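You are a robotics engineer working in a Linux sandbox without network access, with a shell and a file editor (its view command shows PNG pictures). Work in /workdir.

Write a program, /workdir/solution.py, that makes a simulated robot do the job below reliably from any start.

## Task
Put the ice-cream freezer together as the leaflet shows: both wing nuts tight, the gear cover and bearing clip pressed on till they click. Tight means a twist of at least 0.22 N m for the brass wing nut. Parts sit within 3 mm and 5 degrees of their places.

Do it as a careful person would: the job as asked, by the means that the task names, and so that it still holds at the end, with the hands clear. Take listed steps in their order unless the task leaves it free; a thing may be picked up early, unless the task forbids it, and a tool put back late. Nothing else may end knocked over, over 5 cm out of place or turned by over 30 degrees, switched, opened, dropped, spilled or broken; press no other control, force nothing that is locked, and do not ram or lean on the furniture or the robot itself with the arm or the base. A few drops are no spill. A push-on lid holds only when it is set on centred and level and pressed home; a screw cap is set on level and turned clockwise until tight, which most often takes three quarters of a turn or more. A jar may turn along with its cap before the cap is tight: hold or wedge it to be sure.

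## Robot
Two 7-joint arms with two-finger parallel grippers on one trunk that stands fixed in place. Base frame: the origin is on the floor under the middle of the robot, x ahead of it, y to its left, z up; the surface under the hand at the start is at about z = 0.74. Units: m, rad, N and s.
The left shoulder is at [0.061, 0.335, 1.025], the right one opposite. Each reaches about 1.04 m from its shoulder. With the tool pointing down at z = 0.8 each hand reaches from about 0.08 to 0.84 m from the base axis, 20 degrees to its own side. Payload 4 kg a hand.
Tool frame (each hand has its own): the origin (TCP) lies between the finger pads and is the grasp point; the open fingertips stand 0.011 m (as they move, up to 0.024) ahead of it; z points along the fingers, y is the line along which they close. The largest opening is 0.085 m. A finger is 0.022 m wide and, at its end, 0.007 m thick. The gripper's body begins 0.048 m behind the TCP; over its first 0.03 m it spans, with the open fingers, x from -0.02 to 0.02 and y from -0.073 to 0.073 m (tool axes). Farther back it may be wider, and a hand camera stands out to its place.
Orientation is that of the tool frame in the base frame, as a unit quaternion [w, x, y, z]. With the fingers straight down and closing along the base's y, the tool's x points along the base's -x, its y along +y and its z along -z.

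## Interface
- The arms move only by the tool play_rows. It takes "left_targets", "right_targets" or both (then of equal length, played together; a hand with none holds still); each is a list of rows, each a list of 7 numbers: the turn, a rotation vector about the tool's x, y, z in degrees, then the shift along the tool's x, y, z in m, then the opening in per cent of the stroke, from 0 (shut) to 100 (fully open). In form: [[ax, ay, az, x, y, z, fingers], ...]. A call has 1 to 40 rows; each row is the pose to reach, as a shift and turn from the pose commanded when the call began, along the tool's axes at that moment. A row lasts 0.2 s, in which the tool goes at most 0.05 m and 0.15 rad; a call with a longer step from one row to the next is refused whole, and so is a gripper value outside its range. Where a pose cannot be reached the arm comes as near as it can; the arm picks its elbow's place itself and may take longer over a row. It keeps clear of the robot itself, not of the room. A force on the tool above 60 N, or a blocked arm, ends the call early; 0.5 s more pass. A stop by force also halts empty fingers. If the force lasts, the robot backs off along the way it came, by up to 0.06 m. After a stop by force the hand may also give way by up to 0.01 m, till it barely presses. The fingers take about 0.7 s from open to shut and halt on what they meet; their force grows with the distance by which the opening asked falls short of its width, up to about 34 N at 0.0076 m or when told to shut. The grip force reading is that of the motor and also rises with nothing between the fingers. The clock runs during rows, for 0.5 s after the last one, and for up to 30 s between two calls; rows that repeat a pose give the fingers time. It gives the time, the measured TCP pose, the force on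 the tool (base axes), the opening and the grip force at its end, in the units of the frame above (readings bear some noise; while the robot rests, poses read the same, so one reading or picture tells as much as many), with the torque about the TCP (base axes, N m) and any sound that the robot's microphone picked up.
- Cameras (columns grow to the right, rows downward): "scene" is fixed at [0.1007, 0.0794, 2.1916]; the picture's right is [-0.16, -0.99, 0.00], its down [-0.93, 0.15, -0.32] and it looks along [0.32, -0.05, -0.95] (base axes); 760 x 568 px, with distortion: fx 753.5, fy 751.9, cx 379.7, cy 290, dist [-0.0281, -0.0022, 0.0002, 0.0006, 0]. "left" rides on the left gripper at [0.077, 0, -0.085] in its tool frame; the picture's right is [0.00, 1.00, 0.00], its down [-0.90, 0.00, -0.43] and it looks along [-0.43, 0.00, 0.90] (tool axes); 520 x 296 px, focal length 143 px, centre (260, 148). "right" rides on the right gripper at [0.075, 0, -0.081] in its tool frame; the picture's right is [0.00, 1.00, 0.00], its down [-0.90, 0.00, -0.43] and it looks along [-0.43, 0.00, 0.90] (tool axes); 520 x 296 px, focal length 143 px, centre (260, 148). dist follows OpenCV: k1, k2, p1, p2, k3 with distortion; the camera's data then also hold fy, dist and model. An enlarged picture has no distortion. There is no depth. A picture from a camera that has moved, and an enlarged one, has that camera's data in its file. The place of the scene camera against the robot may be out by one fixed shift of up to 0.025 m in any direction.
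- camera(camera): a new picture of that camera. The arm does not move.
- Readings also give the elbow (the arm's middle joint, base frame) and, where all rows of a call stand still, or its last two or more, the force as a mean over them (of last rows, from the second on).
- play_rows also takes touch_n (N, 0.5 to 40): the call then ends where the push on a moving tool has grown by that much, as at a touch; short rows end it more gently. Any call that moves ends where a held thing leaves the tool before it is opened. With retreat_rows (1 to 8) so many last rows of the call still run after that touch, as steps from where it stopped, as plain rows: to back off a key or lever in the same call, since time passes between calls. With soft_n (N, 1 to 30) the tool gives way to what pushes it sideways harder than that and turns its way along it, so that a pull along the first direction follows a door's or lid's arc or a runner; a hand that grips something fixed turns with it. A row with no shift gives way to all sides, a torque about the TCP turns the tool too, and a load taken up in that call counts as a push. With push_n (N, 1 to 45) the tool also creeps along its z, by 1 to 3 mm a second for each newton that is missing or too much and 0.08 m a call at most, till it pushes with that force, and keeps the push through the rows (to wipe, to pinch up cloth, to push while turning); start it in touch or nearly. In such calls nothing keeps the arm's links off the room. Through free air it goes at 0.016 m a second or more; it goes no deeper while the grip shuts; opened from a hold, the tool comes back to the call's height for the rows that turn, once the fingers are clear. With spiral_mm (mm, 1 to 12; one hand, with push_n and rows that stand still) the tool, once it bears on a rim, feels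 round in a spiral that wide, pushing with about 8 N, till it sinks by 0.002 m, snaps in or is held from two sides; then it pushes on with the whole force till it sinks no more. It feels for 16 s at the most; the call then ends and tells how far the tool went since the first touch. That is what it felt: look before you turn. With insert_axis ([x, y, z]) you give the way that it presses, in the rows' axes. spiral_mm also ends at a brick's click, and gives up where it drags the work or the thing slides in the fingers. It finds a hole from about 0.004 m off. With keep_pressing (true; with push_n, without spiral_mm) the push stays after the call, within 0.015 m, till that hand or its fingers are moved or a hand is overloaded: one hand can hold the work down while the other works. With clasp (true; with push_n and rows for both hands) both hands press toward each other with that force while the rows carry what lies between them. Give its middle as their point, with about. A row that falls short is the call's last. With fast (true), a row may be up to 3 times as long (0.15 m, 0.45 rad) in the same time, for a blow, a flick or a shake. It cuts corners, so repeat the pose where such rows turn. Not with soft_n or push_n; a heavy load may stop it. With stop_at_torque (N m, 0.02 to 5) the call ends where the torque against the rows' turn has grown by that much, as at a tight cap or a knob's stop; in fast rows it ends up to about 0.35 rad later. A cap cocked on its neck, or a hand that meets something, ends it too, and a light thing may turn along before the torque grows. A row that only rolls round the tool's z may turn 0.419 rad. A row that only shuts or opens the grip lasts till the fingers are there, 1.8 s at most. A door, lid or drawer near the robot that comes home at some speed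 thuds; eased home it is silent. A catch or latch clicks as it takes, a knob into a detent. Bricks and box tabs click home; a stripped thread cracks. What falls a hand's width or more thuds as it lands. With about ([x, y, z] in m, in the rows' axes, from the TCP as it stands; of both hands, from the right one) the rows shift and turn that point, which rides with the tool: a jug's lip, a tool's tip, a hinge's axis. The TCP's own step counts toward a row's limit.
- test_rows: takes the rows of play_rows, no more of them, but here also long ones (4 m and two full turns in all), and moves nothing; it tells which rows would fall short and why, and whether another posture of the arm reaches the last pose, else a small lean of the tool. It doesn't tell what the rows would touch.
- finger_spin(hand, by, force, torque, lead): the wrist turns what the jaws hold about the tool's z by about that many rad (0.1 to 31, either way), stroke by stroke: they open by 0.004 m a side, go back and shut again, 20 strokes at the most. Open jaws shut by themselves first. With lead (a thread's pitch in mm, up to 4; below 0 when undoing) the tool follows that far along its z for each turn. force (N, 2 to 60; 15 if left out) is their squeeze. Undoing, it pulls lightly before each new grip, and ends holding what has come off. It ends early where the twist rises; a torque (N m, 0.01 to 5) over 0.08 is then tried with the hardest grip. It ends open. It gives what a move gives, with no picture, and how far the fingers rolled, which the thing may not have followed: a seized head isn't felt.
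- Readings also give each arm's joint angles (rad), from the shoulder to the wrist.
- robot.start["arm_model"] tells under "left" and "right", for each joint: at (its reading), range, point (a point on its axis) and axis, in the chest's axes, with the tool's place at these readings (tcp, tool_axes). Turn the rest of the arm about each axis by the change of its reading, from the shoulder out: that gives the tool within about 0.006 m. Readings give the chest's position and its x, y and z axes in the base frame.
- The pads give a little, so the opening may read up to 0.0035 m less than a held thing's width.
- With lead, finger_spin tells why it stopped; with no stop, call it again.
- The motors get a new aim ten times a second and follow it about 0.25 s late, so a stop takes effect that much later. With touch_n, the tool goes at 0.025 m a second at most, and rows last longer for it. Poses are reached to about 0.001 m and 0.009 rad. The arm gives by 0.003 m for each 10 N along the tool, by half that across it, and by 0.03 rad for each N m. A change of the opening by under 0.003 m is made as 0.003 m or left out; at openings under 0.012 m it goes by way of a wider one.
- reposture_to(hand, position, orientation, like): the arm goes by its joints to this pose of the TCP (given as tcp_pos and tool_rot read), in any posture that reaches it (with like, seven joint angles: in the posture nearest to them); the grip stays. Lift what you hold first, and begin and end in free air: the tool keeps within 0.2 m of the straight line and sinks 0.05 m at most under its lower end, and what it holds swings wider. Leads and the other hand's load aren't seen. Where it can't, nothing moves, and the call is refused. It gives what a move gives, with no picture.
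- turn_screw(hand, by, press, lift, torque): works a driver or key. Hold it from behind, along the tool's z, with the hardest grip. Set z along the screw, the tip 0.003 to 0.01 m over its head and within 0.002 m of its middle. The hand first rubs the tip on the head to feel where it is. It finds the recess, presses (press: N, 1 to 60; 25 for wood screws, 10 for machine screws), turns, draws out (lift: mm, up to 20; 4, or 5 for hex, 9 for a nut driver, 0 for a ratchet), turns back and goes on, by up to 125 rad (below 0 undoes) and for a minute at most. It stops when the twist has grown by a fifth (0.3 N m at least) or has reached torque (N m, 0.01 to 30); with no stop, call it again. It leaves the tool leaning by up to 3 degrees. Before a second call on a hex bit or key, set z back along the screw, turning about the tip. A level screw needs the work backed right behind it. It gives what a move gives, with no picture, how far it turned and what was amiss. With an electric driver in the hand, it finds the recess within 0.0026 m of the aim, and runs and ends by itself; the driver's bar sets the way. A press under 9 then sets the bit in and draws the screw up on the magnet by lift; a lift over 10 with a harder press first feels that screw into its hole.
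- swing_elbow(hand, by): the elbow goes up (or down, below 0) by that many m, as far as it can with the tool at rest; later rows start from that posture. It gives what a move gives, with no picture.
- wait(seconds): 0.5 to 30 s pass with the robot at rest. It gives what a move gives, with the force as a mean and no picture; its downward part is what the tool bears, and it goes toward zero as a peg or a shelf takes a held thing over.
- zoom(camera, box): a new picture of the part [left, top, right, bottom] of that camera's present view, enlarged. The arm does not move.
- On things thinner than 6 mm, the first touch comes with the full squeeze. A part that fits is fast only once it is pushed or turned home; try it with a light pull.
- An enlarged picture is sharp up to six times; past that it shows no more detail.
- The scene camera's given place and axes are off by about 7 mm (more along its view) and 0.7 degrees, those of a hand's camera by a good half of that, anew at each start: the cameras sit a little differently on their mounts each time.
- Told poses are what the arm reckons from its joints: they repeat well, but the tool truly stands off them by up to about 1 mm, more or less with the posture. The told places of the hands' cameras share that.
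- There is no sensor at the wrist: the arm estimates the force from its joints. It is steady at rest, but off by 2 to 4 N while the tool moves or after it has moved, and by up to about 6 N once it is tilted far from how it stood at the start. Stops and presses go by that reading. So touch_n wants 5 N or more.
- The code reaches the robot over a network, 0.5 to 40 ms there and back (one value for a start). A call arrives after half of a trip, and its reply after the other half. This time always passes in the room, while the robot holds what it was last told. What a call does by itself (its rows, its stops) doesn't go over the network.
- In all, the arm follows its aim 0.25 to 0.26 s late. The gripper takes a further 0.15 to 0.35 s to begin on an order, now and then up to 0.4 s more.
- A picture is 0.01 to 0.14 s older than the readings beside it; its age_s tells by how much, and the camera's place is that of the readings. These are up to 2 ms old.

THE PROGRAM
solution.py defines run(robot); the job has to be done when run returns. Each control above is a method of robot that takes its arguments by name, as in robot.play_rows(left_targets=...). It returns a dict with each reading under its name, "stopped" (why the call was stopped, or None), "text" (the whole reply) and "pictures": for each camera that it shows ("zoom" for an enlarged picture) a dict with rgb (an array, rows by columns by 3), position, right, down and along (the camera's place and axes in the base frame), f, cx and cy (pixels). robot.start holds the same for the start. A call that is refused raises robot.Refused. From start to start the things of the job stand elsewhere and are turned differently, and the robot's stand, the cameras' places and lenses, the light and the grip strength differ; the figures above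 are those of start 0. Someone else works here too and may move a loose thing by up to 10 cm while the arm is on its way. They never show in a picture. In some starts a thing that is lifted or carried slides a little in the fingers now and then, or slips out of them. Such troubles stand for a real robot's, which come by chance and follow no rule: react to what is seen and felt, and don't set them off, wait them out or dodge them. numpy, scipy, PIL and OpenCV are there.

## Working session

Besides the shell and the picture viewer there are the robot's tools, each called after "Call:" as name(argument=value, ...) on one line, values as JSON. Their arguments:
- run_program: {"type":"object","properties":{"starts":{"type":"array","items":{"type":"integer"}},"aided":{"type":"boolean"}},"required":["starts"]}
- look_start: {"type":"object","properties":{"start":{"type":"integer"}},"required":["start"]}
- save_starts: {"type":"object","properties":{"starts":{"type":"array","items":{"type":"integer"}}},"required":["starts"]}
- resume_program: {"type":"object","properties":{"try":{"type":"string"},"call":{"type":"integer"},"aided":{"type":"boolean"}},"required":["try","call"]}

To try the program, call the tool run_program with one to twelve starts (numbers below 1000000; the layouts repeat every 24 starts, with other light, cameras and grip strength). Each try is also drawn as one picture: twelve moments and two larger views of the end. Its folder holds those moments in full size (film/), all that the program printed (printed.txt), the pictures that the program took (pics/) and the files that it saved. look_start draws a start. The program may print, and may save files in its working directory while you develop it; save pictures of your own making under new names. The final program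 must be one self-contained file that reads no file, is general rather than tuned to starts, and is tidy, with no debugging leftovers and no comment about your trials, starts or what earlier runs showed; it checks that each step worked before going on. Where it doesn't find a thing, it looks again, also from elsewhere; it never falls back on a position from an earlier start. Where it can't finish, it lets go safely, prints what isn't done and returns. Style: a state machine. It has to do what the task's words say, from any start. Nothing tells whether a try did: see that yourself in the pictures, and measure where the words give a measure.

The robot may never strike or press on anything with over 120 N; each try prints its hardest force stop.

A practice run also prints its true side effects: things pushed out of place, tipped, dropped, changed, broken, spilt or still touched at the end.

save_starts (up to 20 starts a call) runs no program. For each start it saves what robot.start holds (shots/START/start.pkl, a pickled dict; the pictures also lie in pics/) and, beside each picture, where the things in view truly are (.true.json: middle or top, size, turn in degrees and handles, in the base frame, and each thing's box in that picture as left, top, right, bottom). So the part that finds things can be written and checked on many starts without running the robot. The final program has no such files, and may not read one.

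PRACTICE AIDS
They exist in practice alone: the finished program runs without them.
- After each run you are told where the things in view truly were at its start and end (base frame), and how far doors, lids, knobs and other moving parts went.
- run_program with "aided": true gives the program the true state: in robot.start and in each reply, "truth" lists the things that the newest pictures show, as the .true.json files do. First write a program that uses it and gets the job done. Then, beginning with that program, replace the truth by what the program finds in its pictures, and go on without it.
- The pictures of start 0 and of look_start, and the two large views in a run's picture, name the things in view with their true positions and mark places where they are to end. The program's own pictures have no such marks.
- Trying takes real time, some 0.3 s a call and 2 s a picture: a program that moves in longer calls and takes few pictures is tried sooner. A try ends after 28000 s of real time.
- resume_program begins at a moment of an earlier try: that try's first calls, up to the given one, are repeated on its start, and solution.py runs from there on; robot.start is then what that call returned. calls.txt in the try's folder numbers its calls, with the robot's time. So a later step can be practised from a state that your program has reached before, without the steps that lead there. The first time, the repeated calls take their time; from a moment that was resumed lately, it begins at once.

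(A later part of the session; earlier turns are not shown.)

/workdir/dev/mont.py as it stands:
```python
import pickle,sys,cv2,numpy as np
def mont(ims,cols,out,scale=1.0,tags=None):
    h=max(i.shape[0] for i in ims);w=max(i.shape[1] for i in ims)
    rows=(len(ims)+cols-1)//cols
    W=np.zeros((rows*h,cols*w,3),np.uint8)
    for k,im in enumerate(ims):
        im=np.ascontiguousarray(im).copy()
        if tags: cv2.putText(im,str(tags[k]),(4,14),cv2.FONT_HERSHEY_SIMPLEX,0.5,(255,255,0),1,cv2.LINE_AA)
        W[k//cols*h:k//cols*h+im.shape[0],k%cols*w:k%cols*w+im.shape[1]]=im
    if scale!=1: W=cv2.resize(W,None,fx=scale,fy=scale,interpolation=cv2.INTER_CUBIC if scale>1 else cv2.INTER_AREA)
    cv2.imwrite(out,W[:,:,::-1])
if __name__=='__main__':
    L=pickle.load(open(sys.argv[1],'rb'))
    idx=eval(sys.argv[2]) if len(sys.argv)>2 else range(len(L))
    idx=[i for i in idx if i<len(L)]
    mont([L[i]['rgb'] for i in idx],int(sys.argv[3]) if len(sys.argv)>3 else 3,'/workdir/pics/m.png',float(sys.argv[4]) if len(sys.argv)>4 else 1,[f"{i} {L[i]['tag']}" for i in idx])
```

Call:
run_program(starts=[200,201,202,203,204,205], aided=true)

```text
start 200: the program ran to its end; ended at 1293 s after 615 calls; force stops 0; side effects: none; picture: runs/025_start200/film.png
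truly, at the start (base frame, m): wooden freezer tub middle [0.6, -0.07, 0.827], turned -90.0 degrees; cream cylinder middle [0.642, 0.143, 0.802], turned 87.0 degrees; dasher middle [0.839, 0.181, 0.82], turned -168.0 degrees; white scraper middle [0.754, 0.267, 0.804], turned -98.0 degrees; white scraper middle [0.763, 0.334, 0.804], turned 82.0 degrees; cylinder lid middle [0.552, 0.317, 0.749], turned 14.0 degrees; blue gear frame middle [0.675, -0.345, 0.76], turned 167.0 degrees; black spacer middle [0.76, 0.07, 0.753], turned -84.0 degrees; black spacer middle [0.413, 0.087, 0.753], turned 162.0 degrees; brass crown gear middle [0.45, -0.186, 0.751], turned -82.0 degrees; freezer crank middle [0.465, -0.341, 0.751], turned 154.0 degrees; brass wing nut middle [0.478, -0.496, 0.751], turned -3.0 degrees; brass wing nut middle [0.631, -0.551, 0.751], turned -126.0 degrees; blue gear cover middle [0.771, -0.052, 0.754], turned -137.0 degrees; black bearing clip middle [0.759, -0.494, 0.75], turned 172.0 degrees; drying stand middle [0.758, 0.301, 0.792], turned -98.0 degrees
truly, at the end (base frame, m): wooden freezer tub middle [0.6, -0.07, 0.827], turned -90.0 degrees; cream cylinder middle [0.674, 0.28, 0.786], turned -105.0 degrees; dasher middle [0.957, 0.223, 0.769], turned 20.0 degrees; white scraper middle [0.754, 0.267, 0.804], turned -98.0 degrees; white scraper middle [0.763, 0.334, 0.804], turned 82.0 degrees; cylinder lid middle [0.552, 0.317, 0.749], turned 14.0 degrees; blue gear frame middle [0.675, -0.345, 0.76], turned 167.0 degrees; black spacer middle [0.76, 0.07, 0.753], turned -84.0 degrees; black spacer middle [0.043, 0.163, 0.061], turned 149.0 degrees; brass crown gear middle [0.45, -0.186, 0.751], turned -82.0 degrees; freezer crank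 middle [0.465, -0.341, 0.751], turned 154.0 degrees; brass wing nut middle [0.478, -0.496, 0.751], turned -3.0 degrees; brass wing nut middle [0.631, -0.551, 0.751], turned -126.0 degrees; blue gear cover middle [0.771, -0.052, 0.754], turned -137.0 degrees; black bearing clip middle [0.759, -0.494, 0.75], turned 172.0 degrees
solution.py:1940: UserWarning: Gimbal lock detected. Setting third angle to zero since it is not possible to uniquely determine all angles.
  if not q: note(th, a, views, others, freedom, blurs, r)
left 14 t 1292.7

start 201: the program ran to its end; ended at 1311 s after 613 calls; force stops 0; side effects: none; picture: runs/025_start201/film.png
truly, at the start (base frame, m): wooden freezer tub middle [0.629, -0.069, 0.827], turned -97.0 degrees; cream cylinder middle [0.859, 0.298, 0.802], turned -61.0 degrees; dasher middle [0.623, 0.126, 0.82], turned 158.0 degrees; white scraper middle [0.708, 0.275, 0.804], turned -72.0 degrees; white scraper middle [0.687, 0.339, 0.804], turned 108.0 degrees; cylinder lid middle [0.567, 0.273, 0.749], turned 61.0 degrees; blue gear frame middle [0.699, -0.364, 0.76], turned -90.0 degrees; black spacer middle [0.494, -0.078, 0.753], turned 85.0 degrees; black spacer middle [0.732, 0.151, 0.753], turned 23.0 degrees; brass crown gear middle [0.446, -0.198, 0.751], turned 64.0 degrees; freezer crank middle [0.553, -0.331, 0.751], turned 169.0 degrees; brass wing nut middle [0.674, -0.551, 0.751], turned 152.0 degrees; brass wing nut middle [0.797, -0.557, 0.751], turned 77.0 degrees; blue gear cover middle [0.808, -0.011, 0.754], turned -175.0 degrees; black bearing clip middle [0.55, -0.495, 0.75], turned 33.0 degrees; drying stand middle [0.698, 0.307, 0.792], turned -72.0 degrees
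truly, at the end (base frame, m): wooden freezer tub middle [0.629, -0.069, 0.827], turned -97.0 degrees; cream cylinder middle [0.967, 0.438, 0.786], turned -36.0 degrees; dasher middle [0.796, 0.07, 0.765], turned 52.0 degrees; white scraper middle [0.708, 0.275, 0.804], turned -72.0 degrees; white scraper middle [0.687, 0.339, 0.804], turned 108.0 degrees; cylinder lid middle [0.567, 0.273, 0.749], turned 61.0 degrees; blue gear frame middle [0.668, -0.3, 0.76], turned -93.0 degrees; black spacer middle [0.521, 0.089, 0.753], turned 180.0 degrees; black spacer middle [0.732, 0.151, 0.753], turned 23.0 degrees; brass crown gear middle [0.446, -0.198, 0.751], turned 64.0 degrees; freezer crank middle [0.553, -0.331, 0.751], turned 169.0 degrees; brass wing nut middle [0.674, -0.551, 0.751], turned 152.0 degrees; brass wing nut middle [0.796, -0.555, 0.751], turned 67.0 degrees; blue gear cover middle [0.809, -0.012, 0.754], turned -174.0 degrees; black bearing clip middle [0.574, 0.154, 0.75], turned 60.0 degrees
solution.py:1940: UserWarning: Gimbal lock detected. Setting third angle to zero since it is not possible to uniquely determine all angles.
  if not q: note(th, a, views, others, freedom, blurs, r)
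solution.py:1935: UserWarning: Gimbal lock detected. Setting third angle to zero since it is not possible to uniquely determine all angles.
  if not G.get('quiet'): note(th, a, views, others, freedom, blurs, r)
left 14 t 1310.8

start 202: the program ran to its end; ended at 861 s after 410 calls; force stops 0; side effects: none; picture: runs/025_start202/film.png
truly, at the start (base frame, m): wooden freezer tub middle [0.576, 0.07, 0.827], turned -91.0 degrees; cream cylinder middle [0.764, 0.114, 0.802], turned 147.0 degrees; dasher middle [0.509, 0.287, 0.82], turned -62.0 degrees; white scraper middle [0.704, 0.279, 0.804], turned -74.0 degrees; white scraper middle [0.686, 0.345, 0.804], turned 106.0 degrees; cylinder lid middle [0.652, 0.457, 0.749], turned 44.0 degrees; blue gear frame middle [0.682, -0.193, 0.76], turned -94.0 degrees; black spacer middle [0.461, 0.505, 0.753], turned 130.0 degrees; black spacer middle [0.427, 0.151, 0.753], turned 180.0 degrees; brass crown gear middle [0.553, -0.096, 0.751], turned -105.0 degrees; freezer crank middle [0.457, -0.157, 0.751], turned 153.0 degrees; brass wing nut middle [0.845, -0.312, 0.751], turned 93.0 degrees; brass wing nut middle [0.7, -0.4, 0.751], turned 55.0 degrees; blue gear cover middle [0.811, -0.034, 0.754], turned 179.0 degrees; black bearing clip middle [0.553, -0.211, 0.75], turned -167.0 degrees
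truly, at the end (base frame, m): wooden freezer tub middle [0.576, 0.07, 0.827], turned -91.0 degrees; cream cylinder middle [0.815, 0.067, 0.802], turned 145.0 degrees; dasher middle [0.44, 0.268, 0.765], turned -137.0 degrees; white scraper middle [0.704, 0.279, 0.804], turned -74.0 degrees; white scraper middle [0.686, 0.345, 0.804], turned 106.0 degrees; cylinder lid middle [0.652, 0.457, 0.749], turned 44.0 degrees; blue gear frame middle [0.682, -0.193, 0.76], turned -94.0 degrees; black spacer middle [0.46, 0.501, 0.753], turned 102.0 degrees; black spacer middle [0.437, 0.149, 0.753], turned -167.0 degrees; brass crown gear middle [0.553, -0.096, 0.751], turned -105.0 degrees; freezer crank middle [0.457, -0.157, 0.751], turned 153.0 degrees; brass wing nut middle [0.852, -0.213, 0.747], turned -160.0 degrees; brass wing nut middle [0.702, -0.402, 0.751], turned 59.0 degrees; blue gear cover middle [0.811, -0.034, 0.754], turned 179.0 degrees; black bearing clip middle [0.728, 0.035, 0.749], turned -119.0 degrees
solution.py:1940: UserWarning: Gimbal lock detected. Setting third angle to zero since it is not possible to uniquely determine all angles.
  if not q: note(th, a, views, others, freedom, blurs, r)
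left 14 t 860.8

start 203: the program ran to its end; ended at 1263 s after 582 calls; force stops 0; side effects: none; picture: runs/025_start203/film.png
truly, at the start (base frame, m): wooden freezer tub middle [0.627, 0.102, 0.827], turned -87.0 degrees; cream cylinder middle [0.772, 0.333, 0.802], turned -15.0 degrees; dasher middle [0.529, 0.345, 0.82], turned -22.0 degrees; white scraper middle [0.643, 0.484, 0.804], turned -117.0 degrees; white scraper middle [0.674, 0.544, 0.804], turned 63.0 degrees; cylinder lid middle [0.529, 0.541, 0.749], turned 19.0 degrees; blue gear frame middle [0.797, -0.244, 0.76], turned -85.0 degrees; black spacer middle [0.425, 0.496, 0.753], turned 151.0 degrees; black spacer middle [0.766, 0.232, 0.753], turned -84.0 degrees; brass crown gear middle [0.623, -0.15, 0.751], turned -111.0 degrees; freezer crank middle [0.465, -0.149, 0.751], turned 163.0 degrees; brass wing nut middle [0.49, 0.026, 0.751], turned -62.0 degrees; brass wing nut middle [0.577, -0.231, 0.751], turned -82.0 degrees; blue gear cover middle [0.791, 0.121, 0.754], turned -88.0 degrees; black bearing clip middle [0.64, -0.31, 0.75], turned -22.0 degrees
truly, at the end (base frame, m): wooden freezer tub middle [0.598, 0.065, 0.827], turned -76.0 degrees; cream cylinder middle [0.766, 0.501, 0.786], turned 153.0 degrees; dasher middle [0.647, 0.244, 0.765], turned 58.0 degrees; white scraper middle [0.643, 0.484, 0.804], turned -117.0 degrees; white scraper middle [0.674, 0.544, 0.804], turned 63.0 degrees; cylinder lid middle [0.529, 0.541, 0.749], turned 19.0 degrees; blue gear frame middle [0.797, -0.244, 0.76], turned -85.0 degrees; black spacer middle [0.46, 0.211, 0.753], turned 136.0 degrees; black spacer middle [0.766, 0.232, 0.753], turned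 -84.0 degrees; brass crown gear middle [0.623, -0.15, 0.751], turned -111.0 degrees; freezer crank middle [0.465, -0.149, 0.751], turned 163.0 degrees; brass wing nut middle [0.49, 0.026, 0.751], turned -62.0 degrees; brass wing nut middle [0.49, -0.032, 0.751], turned 0.0 degrees; blue gear cover middle [0.791, 0.121, 0.754], turned -88.0 degrees; black bearing clip middle [0.639, -0.249, 0.75], turned -15.0 degrees; leaflet middle [0.973, 0.199, 0.873], turned -96.0 degrees
solution.py:1940: UserWarning: Gimbal lock detected. Setting third angle to zero since it is not possible to uniquely determine all angles.
  if not q: note(th, a, views, others, freedom, blurs, r)
solution.py:1935: UserWarning: Gimbal lock detected. Setting third angle to zero since it is not possible to uniquely determine all angles.
  if not G.get('quiet'): note(th, a, views, others, freedom, blurs, r)
left 14 t 1262.9

start 204: the program ran to its end; ended at 1136 s after 544 calls; force stops 0; side effects: ic clip on the floor; picture: runs/025_start204/film.png
truly, at the start (base frame, m): wooden freezer tub middle [0.652, 0.086, 0.827], turned 16.0 degrees; cream cylinder middle [0.74, 0.297, 0.802], turned 29.0 degrees; dasher middle [0.524, 0.276, 0.82], turned -85.0 degrees; white scraper middle [0.743, 0.416, 0.804], turned -88.0 degrees; white scraper middle [0.74, 0.484, 0.804], turned 92.0 degrees; cylinder lid middle [0.603, 0.435, 0.749], turned -99.0 degrees; blue gear frame middle [0.685, -0.178, 0.76], turned -91.0 degrees; black spacer middle [0.406, 0.212, 0.753], turned -2.0 degrees; black spacer middle [0.486, 0.479, 0.753], turned -19.0 degrees; brass crown gear middle [0.704, -0.393, 0.751], turned 77.0 degrees; freezer crank middle [0.545, -0.221, 0.751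], turned 153.0 degrees; brass wing nut middle [0.627, -0.424, 0.751], turned -42.0 degrees; brass wing nut middle [0.851, -0.247, 0.751], turned 26.0 degrees; blue gear cover middle [0.821, -0.152, 0.754], turned 110.0 degrees; black bearing clip middle [0.54, -0.386, 0.75], turned 134.0 degrees
truly, at the end (base frame, m): wooden freezer tub middle [0.653, 0.084, 0.827], turned 13.0 degrees; cream cylinder middle [0.802, 0.185, 0.786], turned 3.0 degrees; dasher middle [0.53, 0.436, 0.769], turned 89.0 degrees; white scraper middle [0.743, 0.416, 0.804], turned -88.0 degrees; white scraper middle [0.74, 0.484, 0.804], turned 92.0 degrees; cylinder lid middle [0.603, 0.435, 0.749], turned -99.0 degrees; blue gear frame middle [0.685, -0.178, 0.76], turned -91.0 degrees; black spacer middle [0.406, 0.212, 0.753], turned -2.0 degrees; black spacer middle [0.506, 0.491, 0.753], turned -58.0 degrees; brass crown gear middle [0.704, -0.393, 0.751], turned 77.0 degrees; freezer crank middle [0.545, -0.221, 0.751], turned 153.0 degrees; brass wing nut middle [0.629, -0.425, 0.751], turned -43.0 degrees; brass wing nut middle [0.835, -0.19, 0.751], turned 16.0 degrees; blue gear cover middle [0.821, -0.151, 0.754], turned 110.0 degrees; black bearing clip middle [0.298, 0.093, 0.009], turned 141.0 degrees
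solution.py:1940: UserWarning: Gimbal lock detected. Setting third angle to zero since it is not possible to uniquely determine all angles.
  if not q: note(th, a, views, others, freedom, blurs, r)
left 14 t 1135.6

start 205: the program ran to its end; ended at 1254 s after 595 calls; force stops 0; side effects: none; picture: runs/025_start205/film.png
truly, at the start (base frame, m): wooden freezer tub middle [0.65, 0.08, 0.827], turned -90.0 degrees; cream cylinder middle [0.834, 0.169, 0.802], turned 97.0 degrees; dasher middle [0.79, 0.297, 0.82], turned 115.0 degrees; white scraper middle [0.694, 0.396, 0.804], turned -111.0 degrees; white scraper middle [0.718, 0.46, 0.804], turned 69.0 degrees; cylinder lid middle [0.55, 0.486, 0.749], turned 101.0 degrees; blue gear frame middle [0.776, -0.211, 0.76], turned -86.0 degrees; black spacer middle [0.512, 0.134, 0.753], turned -48.0 degrees; black spacer middle [0.655, 0.333, 0.753], turned -141.0 degrees; brass crown gear middle [0.624, -0.152, 0.751], turned -130.0 degrees; freezer crank middle [0.514, -0.166, 0.751], turned 162.0 degrees; brass wing nut middle [0.661, -0.305, 0.751], turned -51.0 degrees; brass wing nut middle [0.635, -0.371, 0.751], turned -180.0 degrees; blue gear cover middle [0.821, 0.041, 0.754], turned -136.0 degrees; black bearing clip middle [0.598, -0.306, 0.75], turned 11.0 degrees
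truly, at the end (base frame, m): wooden freezer tub middle [0.65, 0.08, 0.827], turned -90.0 degrees; cream cylinder middle [0.728, 0.097, 0.927], turned 89.0 degrees; dasher middle [0.887, 0.221, 0.765], turned 7.0 degrees; white scraper middle [0.694, 0.396, 0.804], turned -111.0 degrees; white scraper middle [0.718, 0.46, 0.804], turned 69.0 degrees; cylinder lid middle [0.55, 0.486, 0.749], turned 101.0 degrees; blue gear frame middle [0.776, -0.211, 0.76], turned -86.0 degrees; black spacer middle [0.512, 0.134, 0.753], turned -48.0 degrees; black spacer middle [0.517, 0.249, 0.755], turned 0.0 degrees; brass crown gear middle [0.624, -0.152, 0.751], turned -130.0 degrees; freezer crank middle [0.514, -0.166, 0.751], turned 162.0 degrees; brass wing nut middle [0.639, -0.241, 0.751], turned -56.0 degrees; brass wing nut middle [0.562, 0.287, 0.751], turned -28.0 degrees; blue gear cover middle [0.821, 0.041, 0.754], turned -136.0 degrees; black bearing clip middle [0.605, -0.302, 0.75], turned -1.0 degrees; drying stand middle [0.706, 0.428, 0.792], turned -111.0 degrees
solution.py:1940: UserWarning: Gimbal lock detected. Setting third angle to zero since it is not possible to uniquely determine all angles.
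  if not q: note(th, a, views, others, freedom, blurs, r)
left 14 t 1253.5
```

```bash
cd /workdir; for s in 200 201 202; do echo "#### $s"; grep -E "RIGHT|!!|PLAN" runs/025_start$s/log.txt | cut -c1-170; done
```

```text
#### 200
[ 59  143.3] RIGHT dropped dasher (6, array([ -3.84522907,  -4.27116564, 160.55232566]))
[118  242.9] RIGHT truth dasher [((957, 223, 769), 99)] views 28
[118  242.9] RIGHT dasher round 0 []
[130  293.7] RIGHT dropped cream cylinder (8, array([-11.3966463 , -55.41868752, 164.06993688]))
[189  393.1] RIGHT truth cream cylinder [((673, 281, 786), 90)] views 28
[189  393.1] RIGHT cream cylinder round 0 [('(672 282 786)', 0)]
[189  393.1]   PLAN left reloc cream cylinder cost 1.3 (682.5 320.2 816.8 75.3 0.0 -0.0) -> (558.6 139.6 816.8 -15.0 0.0 -0.0) cpu 0.6
[197  439.0] !! Trouble: the fingers did not close on the cream cylinder
[259  543.2] RIGHT truth cream cylinder [((674, 280, 786), 90)] views 28
[259  543.2] RIGHT cream cylinder round 1 [('(674 281 786)', 0)]
[259  543.2]   PLAN left reloc cream cylinder cost 1.9 (684.2 319.7 816.8 -104.9 -0.0 -0.0) -> (481.4 160.4 816.8 -15.0 0.0 -0.0) cpu 0.5
[269  587.4] !! Trouble: the cream cylinder is not where it was
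[331  693.4] RIGHT truth cream cylinder [((674, 280, 786), 90)] views 28
[331  693.4] RIGHT cream cylinder round 2 [('(674 281 786)', 0)]
[331  693.4]   PLAN left reloc cream cylinder cost 4.4 (683.7 319.7 816.8 75.2 0.0 -0.0) -> (558.6 139.6 816.8 -15.0 0.0 -0.0) cpu 0.6
[339  738.6] !! Trouble: the fingers did not close on the cream cylinder
[401  844.9] RIGHT truth cream cylinder [((674, 280, 786), 90)] views 28
[401  844.9] RIGHT cream cylinder round 3 [('(674 281 786)', 0)]
[401  844.9]   PLAN left reloc cream cylinder cost 4.5 (684.5 319.6 816.8 -105.3 0.0 0.0) -> (481.4 160.4 816.8 -15.0 0.0 -0.0) cpu 0.7
[411  890.0] !! Trouble: the cream cylinder is not where it was
[473  994.5] RIGHT truth cream cylinder [((674, 280, 786), 90)] views 28
[473  994.5] RIGHT cream cylinder round 4 [('(674 281 786)', 0)]
[485 1046.2] RIGHT dropped spacer (9, array([ 78.22730562, -66.01353482, 167.02715569]))
[544 1145.8] RIGHT truth spacer [((43, 163, 61), 90), ((760, 70, 753), 0)] views 28
[544 1145.8] RIGHT spacer round 0 [('(760 70 753)', None), ('(759 -493 756)', 0)]
[544 1145.8]   PLAN right reloc spacer cost 0.5 (757.4 -492.3 766.0 -9.1 -5.0 -0.0) -> (458.5 88.5 766.0 45.0 -5.0 -0.0) cpu 0.5
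[553 1186.9] !! Trouble: the spacer is not where it was
[615 1292.7] RIGHT truth spacer [((43, 163, 61), 90), ((760, 70, 753), 0)] views 28
[615 1292.7] !! left 14 t 1292.7
#### 201
[ 59  144.2] RIGHT dropped dasher (8, array([  2.7450318 , -76.56347434, 165.73119534]))
[ 88  179.9] RIGHT truth dasher [((796, 70, 765), 96)] views 14
[ 88  179.9] RIGHT dasher round 0 [('(796 71 765)', 0)]
[ 88  179.9] RIGHT no plan
[ 88  179.9] RIGHT dasher round 9 [('(796 71 765)', 0)]
[100  231.4] RIGHT dropped cream cylinder (7, array([ -8.01243171, -15.58140203, 161.30824792]))
[159  329.2] RIGHT truth cream cylinder [((967, 438, 786), 90)] views 28
[159  329.2] RIGHT cream cylinder round 0 []
[171  381.5] RIGHT dropped spacer (5, array([  0.        ,   0.        , 160.51813678]))
[230  482.1] RIGHT truth spacer [((732, 151, 753), 0), ((779, -280, 755), 90)] views 28
[230  482.1] RIGHT spacer round 0 [('(780 -280 756)', 0), ('(732 152 753)', None)]
[230  482.1]   PLAN right reloc spacer cost 0.6 (777.7 -279.8 766.0 5.0 -5.0 -0.0) -> (548.5 148.5 766.0 45.0 -5.0 -0.0) cpu 0.4
[308  647.3] RIGHT truth spacer [((550, 150, 755), 90), ((732, 151, 753), 0)] views 28
[308  647.3] RIGHT spacer round 1 [('(732 152 753)', None), ('(552 148 756)', 0)]
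[308  647.3]   PLAN left reloc spacer cost 2.7 (545.4 140.8 769.7 45.0 -25.0 -0.0) -> (528.2 94.7 771.6 30.0 45.0 -0.0) cpu 0.1
[311  684.6] RIGHT spacer round 2 [('(732 152 753)', None), ('(550 150 756)', 0)]
[311  684.6]   PLAN right reloc spacer cost 3.8 (543.0 157.1 769.7 -45.7 -25.0 -0.0) -> (513.3 96.7 771.6 135.0 45.0 0.0) cpu 0.1
[391  833.4] RIGHT truth spacer [((521, 89, 753), 180), ((732, 151, 753), 0)] views 28
[391  833.4] RIGHT spacer round 3 [('(521 88 753)', None), ('(732 152 753)', None)]
[402  885.8] RIGHT dropped wing nut (6, array([ -1.30387332,   3.90652918, 160.32552774]))
[462  987.2] RIGHT truth wing nut [((674, -551, 751), 0), ((796, -555, 751), 0)] views 28
[462  987.2] RIGHT wing nut round 0 [('(797 -555 751)', None), ('(675 -551 751)', None)]
[473 1039.5] RIGHT dropped bearing clip (8, array([  7.3089214 ,  39.26281592, 161.96736772]))
[533 1140.1] RIGHT truth bearing clip [((565, -509, 749), 90)] views 28
[533 1140.1] RIGHT bearing clip round 0 [('(567 -509 749)', 0)]
[533 1140.1]   PLAN right reloc bearing clip cost 3.0 (557.5 -514.6 767.1 30.2 -25.0 -0.0) -> (568.3 156.7 768.6 150.0 45.0 -0.0) cpu 0.1
[613 1310.8] RIGHT truth bearing clip [((574, 154, 750), 0)] views 28
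[613 1310.8] !! left 14 t 1310.8
#### 202
[ 59  142.4] RIGHT dropped dasher (10, array([  39.08795285, -126.72065263,  169.21151379]))
[ 88  176.7] RIGHT truth dasher [((440, 268, 765), 96)] views 14
[ 88  176.7] RIGHT dasher round 0 [('(441 269 766)', 1)]
[ 88  176.7] RIGHT no plan
[ 88  176.7] RIGHT dasher round 9 [('(441 269 766)', 1)]
[ 91  214.2] !! Trouble: the cream cylinder is not where it was
[123  254.7] RIGHT truth cream cylinder [((813, 57, 802), 0)] views 14
[123  254.7] RIGHT cream cylinder round 0 [('(812 58 802)', None)]
[135  305.6] RIGHT dropped spacer (6, array([  8.23437871,  -4.49742635, 161.44438447]))
[164  339.5] RIGHT truth spacer [((437, 149, 753), 0), ((461, 505, 753), 0)] views 14
[164  339.5] RIGHT spacer round 0 [('(437 150 753)', None), ('(460 507 753)', None)]
[175  392.7] RIGHT dropped wing nut (10, array([-54.75535826,  79.69775617, 163.33470029]))
[205  430.1] RIGHT truth wing nut [((700, -400, 751), 0), ((852, -213, 747), 121)] views 14
[205  430.1] RIGHT wing nut round 0 [('(701 -399 751)', None), ('(853 -213 748)', 1)]
[205  430.1] RIGHT no plan
[205  430.1] RIGHT wing nut round 9 [('(701 -399 751)', None), ('(853 -213 748)', 1)]
[216  483.9] RIGHT dropped bearing clip (4, array([  0.        ,   0.        , 151.28693203]))
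[246  520.1] RIGHT truth bearing clip [((549, -208, 750), 0)] views 14
[246  520.1] RIGHT bearing clip round 0 [('(550 -207 750)', None)]
[246  520.1] RIGHT dasher round 0 [('(441 269 766)', 1)]
[246  520.1] RIGHT no plan
[246  520.1] RIGHT dasher round 9 [('(441 269 766)', 1)]
[258  571.0] RIGHT dropped cream cylinder (6, array([ -7.86963531,  -1.07802196, 161.00379115]))
[287  605.2] RIGHT truth cream cylinder [((815, 67, 802), 0)] views 14
[287  605.2] RIGHT cream cylinder round 0 [('(815 68 802)', None)]
[299  654.5] RIGHT dropped spacer (5, array([  0.        ,   0.        , 160.80350856]))
[328  687.7] RIGHT truth spacer [((437, 149, 753), 0), ((460, 501, 753), 0)] views 14
[328  687.7] RIGHT spacer round 0 [('(437 150 753)', None), ('(460 503 753)', None)]
[339  738.8] RIGHT dropped wing nut (4, array([  0.        ,   0.        , 151.16620611]))
[369  772.9] RIGHT truth wing nut [((702, -402, 751), 0), ((852, -213, 747), 121)] views 14
[369  772.9] RIGHT wing nut round 0 [('(853 -212 748)', 1), ('(703 -402 751)', None)]
[369  772.9] RIGHT no plan
[369  772.9] RIGHT wing nut round 9 [('(853 -212 748)', 1), ('(703 -402 751)', None)]
[380  825.4] RIGHT dropped bearing clip (10, array([ 13.06959228, 138.82943326, 168.17755102]))
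[410  860.8] RIGHT truth bearing clip [((728, 35, 749), 90)] views 14
[410  860.8] RIGHT bearing clip round 0 [('(728 36 749)', 0)]
[410  860.8] RIGHT no plan
[410  860.8] RIGHT bearing clip round 9 [('(728 36 749)', 0)]
[410  860.8] !! left 14 t 860.8
```

```bash
cd /workdir; for s in 203 204 205; do echo "#### $s"; grep -E "RIGHT|!!|PLAN" runs/025_start$s/log.txt | cut -c1-150 | sed 's/array(.*//'; done; python3 dev/lg.py 025_start200 189 198 . 200 | head -20;  python3 dev/lg.py 025_start200 259 270 . 200 | head -20
```

```text
#### 203
[ 59  138.3] RIGHT dropped cream cylinder (7, 
[ 88  172.9] RIGHT truth cream cylinder [((746, 505, 786), 90)] views 14
[ 88  172.9] RIGHT cream cylinder round 0 [('(758 497 786)', 0)]
[ 88  172.9]   PLAN left reloc cream cylinder cost 1.7 (774.8 530.3 819.3 63.5 -15.0 -0.0) -> (707.0 330.0 819.3 0.0 -15.0 -0.0) cpu 0.2
[ 96  218.8] !! Trouble: the fingers did not close on the cream cylinder
[128  259.8] RIGHT truth cream cylinder [((739, 510, 786), 90)] views 14
[128  259.8] RIGHT cream cylinder round 1 [('(739 509 786)', 0)]
[128  259.8]   PLAN left reloc cream cylinder cost 4.1 (756.9 543.7 817.7 63.0 -5.0 -0.0) -> (709.0 330.0 817.7 0.0 -5.0 -0.0) cpu 0.3
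[136  304.3] !! Trouble: the fingers did not close on the cream cylinder
[168  344.8] RIGHT truth cream cylinder [((743, 509, 786), 90)] views 14
[168  344.8] RIGHT cream cylinder round 2 [('(743 508 786)', 0)]
[168  344.8]   PLAN left reloc cream cylinder cost 5.7 (760.6 541.7 818.5 -117.7 10.0 0.0) -> (632.0 330.0 818.5 -0.0 10.0 -0.0) cpu 0.3
[176  392.3] !! Trouble: the fingers did not close on the cream cylinder
[208  436.9] RIGHT truth cream cylinder [((766, 501, 786), 90)] views 14
[208  436.9] RIGHT cream cylinder round 3 [('(778 493 786)', 0)]
[208  436.9]   PLAN left reloc cream cylinder cost 2.2 (795.4 525.1 819.9 61.3 -20.0 -0.0) -> (706.0 330.0 819.9 -0.0 -20.0 -0.0) cpu 0.2
[211  474.1] RIGHT cream cylinder round 4 [('(766 500 786)', 0)]
[223  502.6] RIGHT dropped bearing clip (9, 
[253  537.6] RIGHT truth bearing clip [((639, -249, 750), 0)] views 14
[253  537.6] RIGHT bearing clip round 0 [('(640 -250 750)', None)]
[264  586.8] RIGHT dropped wing nut (4, 
[294  621.2] RIGHT truth wing nut [((490, 26, 751), 0), ((578, -248, 751), 180)] views 14
[294  621.2] RIGHT wing nut round 0 [('(490 24 751)', None), ('(578 -248 751)', 2)]
[294  621.2]   PLAN left reloc wing nut cost 3.4 (572.9 -248.4 766.1 6.5 -30.0 -0.0) -> (460.5 209.9 766.0 -15.0 0.0 -0.0) cpu 0.2
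[342  725.6] RIGHT truth wing nut [((466, 208, 749), 90), ((490, 26, 751), 0)] views 14
[342  725.6] RIGHT wing nut round 1 [('(490 25 751)', None), ('(467 206 750)', 0)]
[342  725.6]   PLAN right reloc wing nut cost 3.9 (457.6 208.5 766.1 -15.0 -25.0 -0.0) -> (490.0 -40.1 767.7 -90.0 45.0 -0.0) cpu 0.2
[390  827.5] RIGHT truth wing nut [((490, -32, 751), 0), ((490, 26, 751), 0)] views 14
[390  827.5] RIGHT wing nut round 2 [('(490 24 751)', None), ('(489 -34 751)', None)]
[402  876.1] RIGHT dropped spacer (6, 
[431  908.4] RIGHT truth spacer [((501, 480, 755), 90), ((766, 232, 753), 0)] views 14
[431  908.4] RIGHT spacer round 0 [('(767 230 753)', None), ('(501 479 756)', 0)]
[431  908.4]   PLAN left reloc spacer cost 1.4 (501.2 479.0 765.1 73.4 0.0 -0.0) -> (460.0 210.0 765.1 -15.0 0.0 -0.0) cpu 0.8
[479 1007.8] RIGHT truth spacer [((459, 210, 755), 90), ((766, 232, 753), 0)] views 14
[479 1007.8] RIGHT spacer round 1 [('(766 229 753)', None), ('(461 209 756)', 0)]
[479 1007.8]   PLAN right reloc spacer cost 2.9 (451.6 211.0 769.7 -9.4 -25.0 -0.0) -> (451.8 214.7 771.6 150.0 45.0 -0.0) cpu 0.1
[481 1043.0] RIGHT spacer round 2 [('(766 229 753)', None), ('(459 210 756)', 0)]
[481 1043.0]   PLAN left reloc spacer cost 3.2 (461.4 219.5 769.7 -105.2 -25.0 -0.0) -> (460.0 200.5 771.6 -90.0 45.0 -0.0) cpu 0.2
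[529 1121.0] RIGHT truth spacer [((460, 211, 753), 0), ((766, 232, 753), 0)] views 14
[529 1121.0] RIGHT spacer round 3 [('(461 209 753)', None), ('(767 230 753)', None)]
[541 1175.4] RIGHT dropped dasher (5, 
[570 1207.7] RIGHT truth dasher [((647, 244, 765), 96)] views 14
[570 1207.7] RIGHT dasher round 0 [('(647 242 765)', 0)]
[570 1207.7]   PLAN left reloc tub cost 0.0 (571.0 38.3 855.9 -41.6 -0.0 -0.0) -> (559.0 -3.8 855.9 -26.6 0.0 -0.0) cpu 3.7
[582 1262.9] !! left 14 t 1262.9
#### 204
[ 59  141.1] RIGHT dropped cream cylinder (6, 
[ 88  174.9] RIGHT truth cream cylinder [((802, 185, 786), 90)] views 14
[ 88  174.9] RIGHT cream cylinder round 0 [('(803 183 786)', 0)]
[ 88  174.9] RIGHT no plan
[ 88  174.9] RIGHT cream cylinder round 9 [('(803 183 786)', 0)]
[ 99  224.8] RIGHT dropped bearing clip (7, 
[129  258.4] RIGHT truth bearing clip [((604, -480, 749), 90)] views 14
[129  258.4] RIGHT bearing clip round 0 [('(605 -482 749)', 0)]
[129  258.4]   PLAN right reloc bearing clip cost 3.7 (611.4 -473.4 767.1 -126.5 -25.0 0.0) -> (486.5 -47.0 768.6 105.0 45.0 -0.0) cpu 0.1
[178  369.4] RIGHT truth bearing clip [((488, -54, 750), 0)] views 14
[178  369.4] RIGHT bearing clip round 1 [('(488 -54 750)', None)]
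[189  420.1] RIGHT dropped wing nut (6, 
[219  457.1] RIGHT truth wing nut [((627, -424, 751), 0), ((835, -190, 751), 81)] views 14
[219  457.1] RIGHT wing nut round 0 [('(628 -424 751)', None), ('(837 -192 750)', 0)]
[219  457.1] RIGHT no plan
[219  457.1] RIGHT wing nut round 9 [('(628 -424 751)', None), ('(837 -192 750)', 0)]
[231  506.7] RIGHT dropped spacer (6, 
[260  538.4] RIGHT truth spacer [((406, 212, 753), 0), ((485, 480, 753), 0)] views 14
[260  538.4] RIGHT spacer round 0 [('(485 480 753)', None), ('(407 211 753)', None)]
[272  592.1] RIGHT dropped dasher (6, 
[331  689.1] RIGHT truth dasher [((527, 437, 769), 99)] views 28
[331  689.1] RIGHT dasher round 0 []
[331  689.1] RIGHT cream cylinder round 0 [('(803 183 786)', 0)]
[331  689.1] RIGHT no plan
[331  689.1] RIGHT cream cylinder round 9 [('(803 183 786)', 0)]
[343  743.7] RIGHT dropped bearing clip (7, 
[402  840.5] RIGHT truth bearing clip [((298, 93, 9), 90)] views 28
[402  840.5] RIGHT bearing clip round 0 []
[413  891.2] RIGHT dropped wing nut (4, 
[473  989.9] RIGHT truth wing nut [((629, -425, 751), 0), ((835, -190, 751), 81)] views 28
[473  989.9] RIGHT wing nut round 0 [('(836 -191 750)', 0), ('(629 -427 751)', None)]
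[473  989.9] RIGHT no plan
[473  989.9] RIGHT wing nut round 9 [('(836 -191 750)', 0), ('(629 -427 751)', None)]
[485 1038.9] RIGHT dropped spacer (6, 
[544 1135.6] RIGHT truth spacer [((406, 212, 753), 0), ((506, 491, 753), 180)] views 28
[544 1135.6] RIGHT spacer round 0 [('(506 491 753)', None), ('(406 211 753)', None)]
[544 1135.6] RIGHT dasher round 0 []
[544 1135.6] !! left 14 t 1135.6
#### 205
[ 60  143.7] RIGHT dropped dasher (2, 
[ 89  178.3] RIGHT truth dasher [((887, 221, 765), 96)] views 14
[ 89  178.3] RIGHT dasher round 0 [('(887 222 766)', 1)]
[ 89  178.3] RIGHT no plan
[ 89  178.3] RIGHT dasher round 9 [('(887 222 766)', 1)]
[101  231.0] RIGHT dropped cream cylinder (10, 
[160  328.2] RIGHT truth cream cylinder [((728, 97, 927), 0)] views 28
[160  328.2] RIGHT cream cylinder round 0 []
[172  377.9] RIGHT dropped spacer (5, 
[231  476.0] RIGHT truth spacer [((512, 134, 753), 0), ((655, 333, 753), 0)] views 28
[231  476.0] RIGHT spacer round 0 [('(512 134 753)', None), ('(655 334 753)', None)]
[242  527.7] RIGHT dropped wing nut (6, 
[302  629.2] RIGHT truth wing nut [((654, -369, 751), 180), ((661, -305, 751), 0)] views 28
[302  629.2] RIGHT wing nut round 0 [('(654 -370 751)', 2), ('(662 -305 751)', None)]
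[302  629.2]   PLAN right reloc wing nut cost 5.5 (654.1 -379.0 764.8 88.1 -45.0 -0.0) -> (547.8 267.8 766.7 45.0 -15.0 -0.0) cpu 0.3
[380  796.5] RIGHT truth wing nut [((555, 275, 749), 90), ((639, -241, 751), 0)] views 28
[380  796.5] RIGHT wing nut round 1 [('(555 276 750)', 0), ('(640 -242 751)', None)]
[380  796.5]   PLAN left reloc wing nut cost 3.6 (548.9 269.2 766.1 45.5 -25.0 -0.0) -> (540.3 -212.6 767.7 -165.0 45.0 -0.0) cpu 0.1
[391  844.8] !! Trouble: the wing nut has slipped out of the fingers
[453  951.9] RIGHT truth wing nut [((562, 287, 751), 0), ((639, -241, 751), 0)] views 28
[453  951.9] RIGHT wing nut round 2 [('(563 288 751)', None), ('(640 -242 751)', None)]
[464 1003.5] RIGHT dropped bearing clip (3, 
[524 1104.0] RIGHT truth bearing clip [((605, -302, 750), 0)] views 28
[524 1104.0] RIGHT bearing clip round 0 [('(606 -301 750)', None)]
[524 1104.0] RIGHT dasher round 0 [('(887 222 766)', 1)]
[524 1104.0] RIGHT no plan
[524 1104.0] RIGHT dasher round 9 [('(887 222 766)', 1)]
[524 1104.0] RIGHT cream cylinder round 0 []
[536 1156.0] RIGHT dropped spacer (8, 
[595 1253.5] RIGHT truth spacer [((512, 134, 753), 0), ((517, 249, 755), 90)] views 28
[595 1253.5] !! left 14 t 1253.5
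189 FIT#123 tub [67, 82, 74] share 0.73 d(0.1 0.1 0 0) (599.7 -70.0 740.0 -90.1) TRUE (600 -70 740) yaw -90 tilt 0
189 FIT#124 tub [67, 82, 74] share 0.72 d(0.2 0 0 0 0 42.0) (599.6 -70.2 740.0 -90.1) TRUE (600 -70 740) yaw -90 tilt 0
189 LOCATE 0.567557831491112
189 FIT#125 drying stand [58, 71, 72] share 0.57 d(0 0 0 0) (757.6 301.0 740.0 82.2) 
189 LOCATE 0.6526927855074312
189 FIT#126 gear frame [65, 64, 78] share 0.65 d(0 0 0 0) (683.5 -308.0 740.0 167.3) TRUE (683 -309 740) yaw 167 tilt 0
189 LOCATE 0.7437973286889706
189 FIT#127 lid [62, 70, 76] share 0.74 d(0 0 0 0) (551.1 317.0 740.0 0) TRUE (552 317 740) yaw 14 tilt 0
189 LOCATE 0
189 FIT#128 cream cylinder [] share 0.00 d(0 0 0 0) (0 0 740.0 0) TRUE (673 281 737) yaw -15 tilt 90
189 LOCATE 0.5374905599928277
189 FIT#129 cream cylinder [58, 57, 59] share 0.59 d(0 0.1 -0.3 0.1) (656.4 220.8 786.0 75.2 90.0 0) TRUE (673 281 737) yaw -15 tilt 90
189 LOCATE 0
189 FIT#130 dasher [] share 0.00 d(0 0 0 0) (0 0 740.0 0) TRUE (957 223 715) yaw 20 tilt 99
189 LOCATE 0
189 FIT#131 dasher [] share 0.00 d(0 0 0 0) (-77.3 0 773.2 96.0 44.7 98.5) TRUE (957 223 715) yaw 20 tilt 99
189 LOCATE 0
189 FIT#132 dasher [] share 0.00 d(0 0 0 0) (-77.3 0 774.5 -96.0 44.7 -98.5) TRUE (957 223 715) yaw 20 tilt 99
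189 LOCATE 0.605715527878801
189 FIT#133 crank [69, 77, 63] share 0.60 d(0 0 0 0) (436.6 -368.9 749.8 85.8 2.0 -5.8) TRUE (436 -368 750) yaw 154 tilt 95
259 FIT#191 tub [97, 111, 112] share 0.76 d(0.3 0.2 0 0 0 -0.1) (599.9 -70.2 740.0 -90.1) TRUE (600 -70 740) yaw -90 tilt 0
259 FIT#192 tub [97, 111, 112] share 0.74 d(0.2 0.1 0 0 0 42.0) (599.9 -70.4 740.0 -90.1) TRUE (600 -70 740) yaw -90 tilt 0
259 LOCATE 0.5552823474034355
259 FIT#193 drying stand [102, 88, 101] share 0.56 d(0 0 0 0) (757.5 300.9 740.0 82.4) 
259 LOCATE 0.6606701469439553
259 FIT#194 gear frame [95, 109, 108] share 0.66 d(0 0 0 0) (683.4 -308.0 740.0 167.2) TRUE (683 -309 740) yaw 167 tilt 0
259 LOCATE 0.7474406552092737
259 FIT#195 lid [106, 92, 100] share 0.75 d(0 0 0 0) (551.1 317.0 740.0 0) TRUE (552 317 740) yaw 14 tilt 0
259 LOCATE 0
259 FIT#196 cream cylinder [] share 0.00 d(0 0 0 0) (0 0 740.0 0) TRUE (674 280 739) yaw -105 tilt 90
259 LOCATE 0.58438116572138
259 FIT#197 cream cylinder [88, 102, 89] share 0.58 d(0 0 0 0) (657.7 220.7 786.0 75.1 90.0 0) TRUE (674 280 739) yaw -105 tilt 90
259 LOCATE 0
259 FIT#198 dasher [] share 0.00 d(0 0 0 0) (0 0 740.0 0) TRUE (957 223 715) yaw 20 tilt 99
259 LOCATE 0
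259 FIT#199 dasher [] share 0.00 d(0 0 0 0) (-77.3 0 773.2 96.0 44.7 98.5) TRUE (957 223 715) yaw 20 tilt 99
259 LOCATE 0
259 FIT#200 dasher [] share 0.00 d(0 0 0 0) (-77.3 0 774.5 -96.0 44.7 -98.5) TRUE (957 223 715) yaw 20 tilt 99
259 LOCATE 0.6417990357684277
259 FIT#201 crank [99, 113, 107] share 0.64 d(0 0 0 0) (436.6 -369.1 749.8 85.7 2.0 -5.8) TRUE (436 -368 750) yaw 154 tilt 95
```

```bash
cd /workdir; grep -E "^\[(19[0-7]|26[5-9]) " runs/025_start200/log.txt | grep -vE "LOCATE|FIT#(19[1-9]|2[0-9][0-9]) [^c]" | cut -c1-190 | head -30;  grep -E "^\[( 9[2-6]|17[2-6]) " runs/025_start203/log.txt | cut -c1-190 | head -30; python3 dev/sv.py 025_start200 "[85,86,115,116]" 025_start203 "[43,44]" -3x0.6
```

```text
[190  425.6]   r 10r  (398.7 -449.1 1080.0 0.0 0.1 0.1) e(-1.3 0.9 0.0 0.1 0.1 -0.0) F(-0 -0 -1) Tz-0.08 w85.2 J81,31,1439  
[191  430.6]   l 22r  (682.8 320.7 872.2 75.5 0.1 -0.1) e(0.3 0.5 0.3 -0.1 -0.1 0.2) F(-0 1 0) Tz0.16 w84.8 J83,-49,1223  
[192  430.6]   FIT#155 cream cylinder [84] share 0.49 d(0.0 -0.0 -0.5 0.2 0.0 -0.0) (656.4 220.7 786.0 75.1 90.0 0.0) TRUE (673 281 737) yaw -15 tilt 90
[192  430.6]   FIT#156 cream cylinder [84] share 0.20 d(3.6 24.0 0.0 0.0 0.0 -60.0) (676.0 305.1 740.0 -60.0 0.0 0.0) TRUE (673 281 737) yaw -15 tilt 90
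[192  430.6]   FIT#157 cream cylinder [84] share 0.49 d(0.0 60.4 78.5 104.9 0.0 -0.0) (688.4 341.5 786.0 -104.9 90.0 0.0) TRUE (673 281 737) yaw -15 tilt 90
[193  433.6]   l 2r  (682.9 318.9 866.0 75.5 0.1 -0.1) e(0.2 -0.8 0.1 -0.1 -0.1 0.3) F(-2 0 -1) Tz0.16 w84.8 J83,-49,1221  
[194  433.6]   FIT#158 cream cylinder [85] share 0.48 d(0.0 -0.2 -0.3 -0.0 0.0 0.0) (656.5 220.3 786.0 75.2 90.0 0.0) TRUE (673 281 737) yaw -15 tilt 90
[194  433.6] == grasp cream cylinder
[195  436.0]   l 9r {'touch_n': 7.0} (682.7 320.0 824.4 74.9 0.2 -0.0) e(0.0 0.6 -0.4 -0.2 0.0 -0.3) F(-2 -0 -3) Tz0.25 w84.8 J79,-46,1200  
[196  437.2]   l 3r {'touch_n': 7.0} (682.4 319.7 817.1 74.9 -0.4 -0.0) e(-0.3 0.3 0.3 0.4 -0.1 -0.3) F(-1 2 -1) Tz0.12 w84.8 J78,-46,1197  
[197  439.0]   l 2r  (683.7 319.2 820.0 75.0 -0.3 -0.1) e(1.3 -0.5 2.9 -0.1 -0.1 0.2) F(-1 0 2) Tz-0.09 w78.4 J78,-47,1198  
[197  439.0] !! Trouble: the fingers did not close on the cream cylinder
[197  439.0] == recover cream cylinder
[265  585.4]   l 2r  (684.1 318.9 865.8 -105.1 -0.3 0.0) e(0.1 -0.1 -0.1 -0.3 0.0 -0.2) F(-1 1 -3) Tz-0.03 w85.2 J70,110,1284  
[266  585.4]   FIT#227 cream cylinder [116] share 0.50 d(0.0 0.2 2.1 -0.0 0.0 0.0) (658.0 222.1 786.0 75.1 90.0 0.0) TRUE (674 280 739) yaw -105 tilt 90
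[267  586.4]   l 2r  (684.8 320.9 865.8 -105.1 0.2 -0.0) e(0.5 -0.3 -0.1 0.2 -0.0 -0.2) F(-1 0 -2) Tz-0.03 w85.2 J70,110,1284  
[268  586.4]   FIT#228 cream cylinder [117] share 0.53 d(0.0 -0.2 -1.1 0.1 0.0 -0.0) (657.9 220.9 786.0 75.0 90.0 0.0) TRUE (674 280 739) yaw -105 tilt 90
[269  587.4]   l 2r  (683.6 320.2 866.0 -104.5 0.2 -0.0) e(-0.7 0.2 0.1 0.2 -0.0 0.4) F(-1 2 -2) Tz0.06 w85.2 J70,110,1285  
[269  587.4] !! Trouble: the cream cylinder is not where it was
[269  587.4] == recover cream cylinder
[ 92  213.1]   l 2r  (762.3 536.1 866.5 63.5 -15.1 0.1) e(-0.4 -0.3 0.6 0.1 0.1 0.2) F(-0 0 -0) Tz-0.07 w85.3 J73,-40,1200  
[ 93  213.1]   FIT#61 cream cylinder [40] share 0.72 d(0.0 0.2 0.1 -0.0 0.0 0.0) (717.9 447.6 786.0 63.4 90.0 0.0) TRUE (746 505 727) yaw 153 tilt 90
[ 93  213.1] == grasp cream cylinder
[ 94  215.3]   l 8r {'touch_n': 7.0} (762.9 537.4 826.7 63.1 -15.0 0.1) e(0.4 0.8 -0.6 0.1 0.1 -0.3) F(0 0 1) Tz-0.08 w85.3 J68,-39,1184  
[ 95  216.4]   l 3r {'touch_n': 7.0} (762.6 536.3 819.4 63.1 -15.0 0.1) e(0.1 -0.3 0.1 0.1 0.1 -0.3) F(1 1 0) Tz0.07 w85.3 J67,-39,1181  
[ 96  218.8]   l 2r  (768.5 537.3 856.7 63.4 -16.3 -1.6) e(5.9 1.0 37.3 0.5 -2.0 -0.2) F(-4 -1 39) Tz-0.10 w0.0 J69,-39,1198  
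[ 96  218.8] !! Trouble: the fingers did not close on the cream cylinder
[ 96  218.8] == recover cream cylinder
[172  386.8]   l 2r  (761.1 542.0 865.8 -117.7 9.8 0.2) e(0.3 -0.5 -0.1 -0.2 -0.1 -0.5) F(1 2 1) Tz-0.02 w85.3 J78,130,1199  
[173  386.8]   FIT#133 cream cylinder [72] share 0.56 d(0.0 0.1 -0.1 0.1 0.0 -0.0) (714.6 453.1 786.0 62.7 90.0 0.0) TRUE (743 509 739) yaw 152 tilt 90
[173  386.8] == grasp cream cylinder
[174  389.0]   l 8r {'touch_n': 7.0} (760.1 542.4 826.3 -117.2 9.8 0.1) e(-0.6 -0.0 -0.2 -0.2 0.0 0.1) F(2 0 -0) Tz-0.05 w85.3 J73,129,1190  
[175  390.1]   l 3r {'touch_n': 7.0} (761.3 542.9 819.2 -117.2 10.2 -0.1) e(0.6 0.5 0.7 0.2 0.0 0.2) F(0 0 -0) Tz-0.05 w85.3 J72,129,1187  
[176  392.3]   l 2r  (770.8 543.2 855.9 -116.8 11.3 2.1) e(9.5 0.3 36.7 0.0 -2.4 0.0) F(-3 -2 12) Tz-0.06 w7.6 J74,129,1201 stopped in row 2 (left hand): the held thing left the tool; the co
[176  392.3] !! Trouble: the fingers did not close on the cream cylinder
[176  392.3] == recover cream cylinder
```

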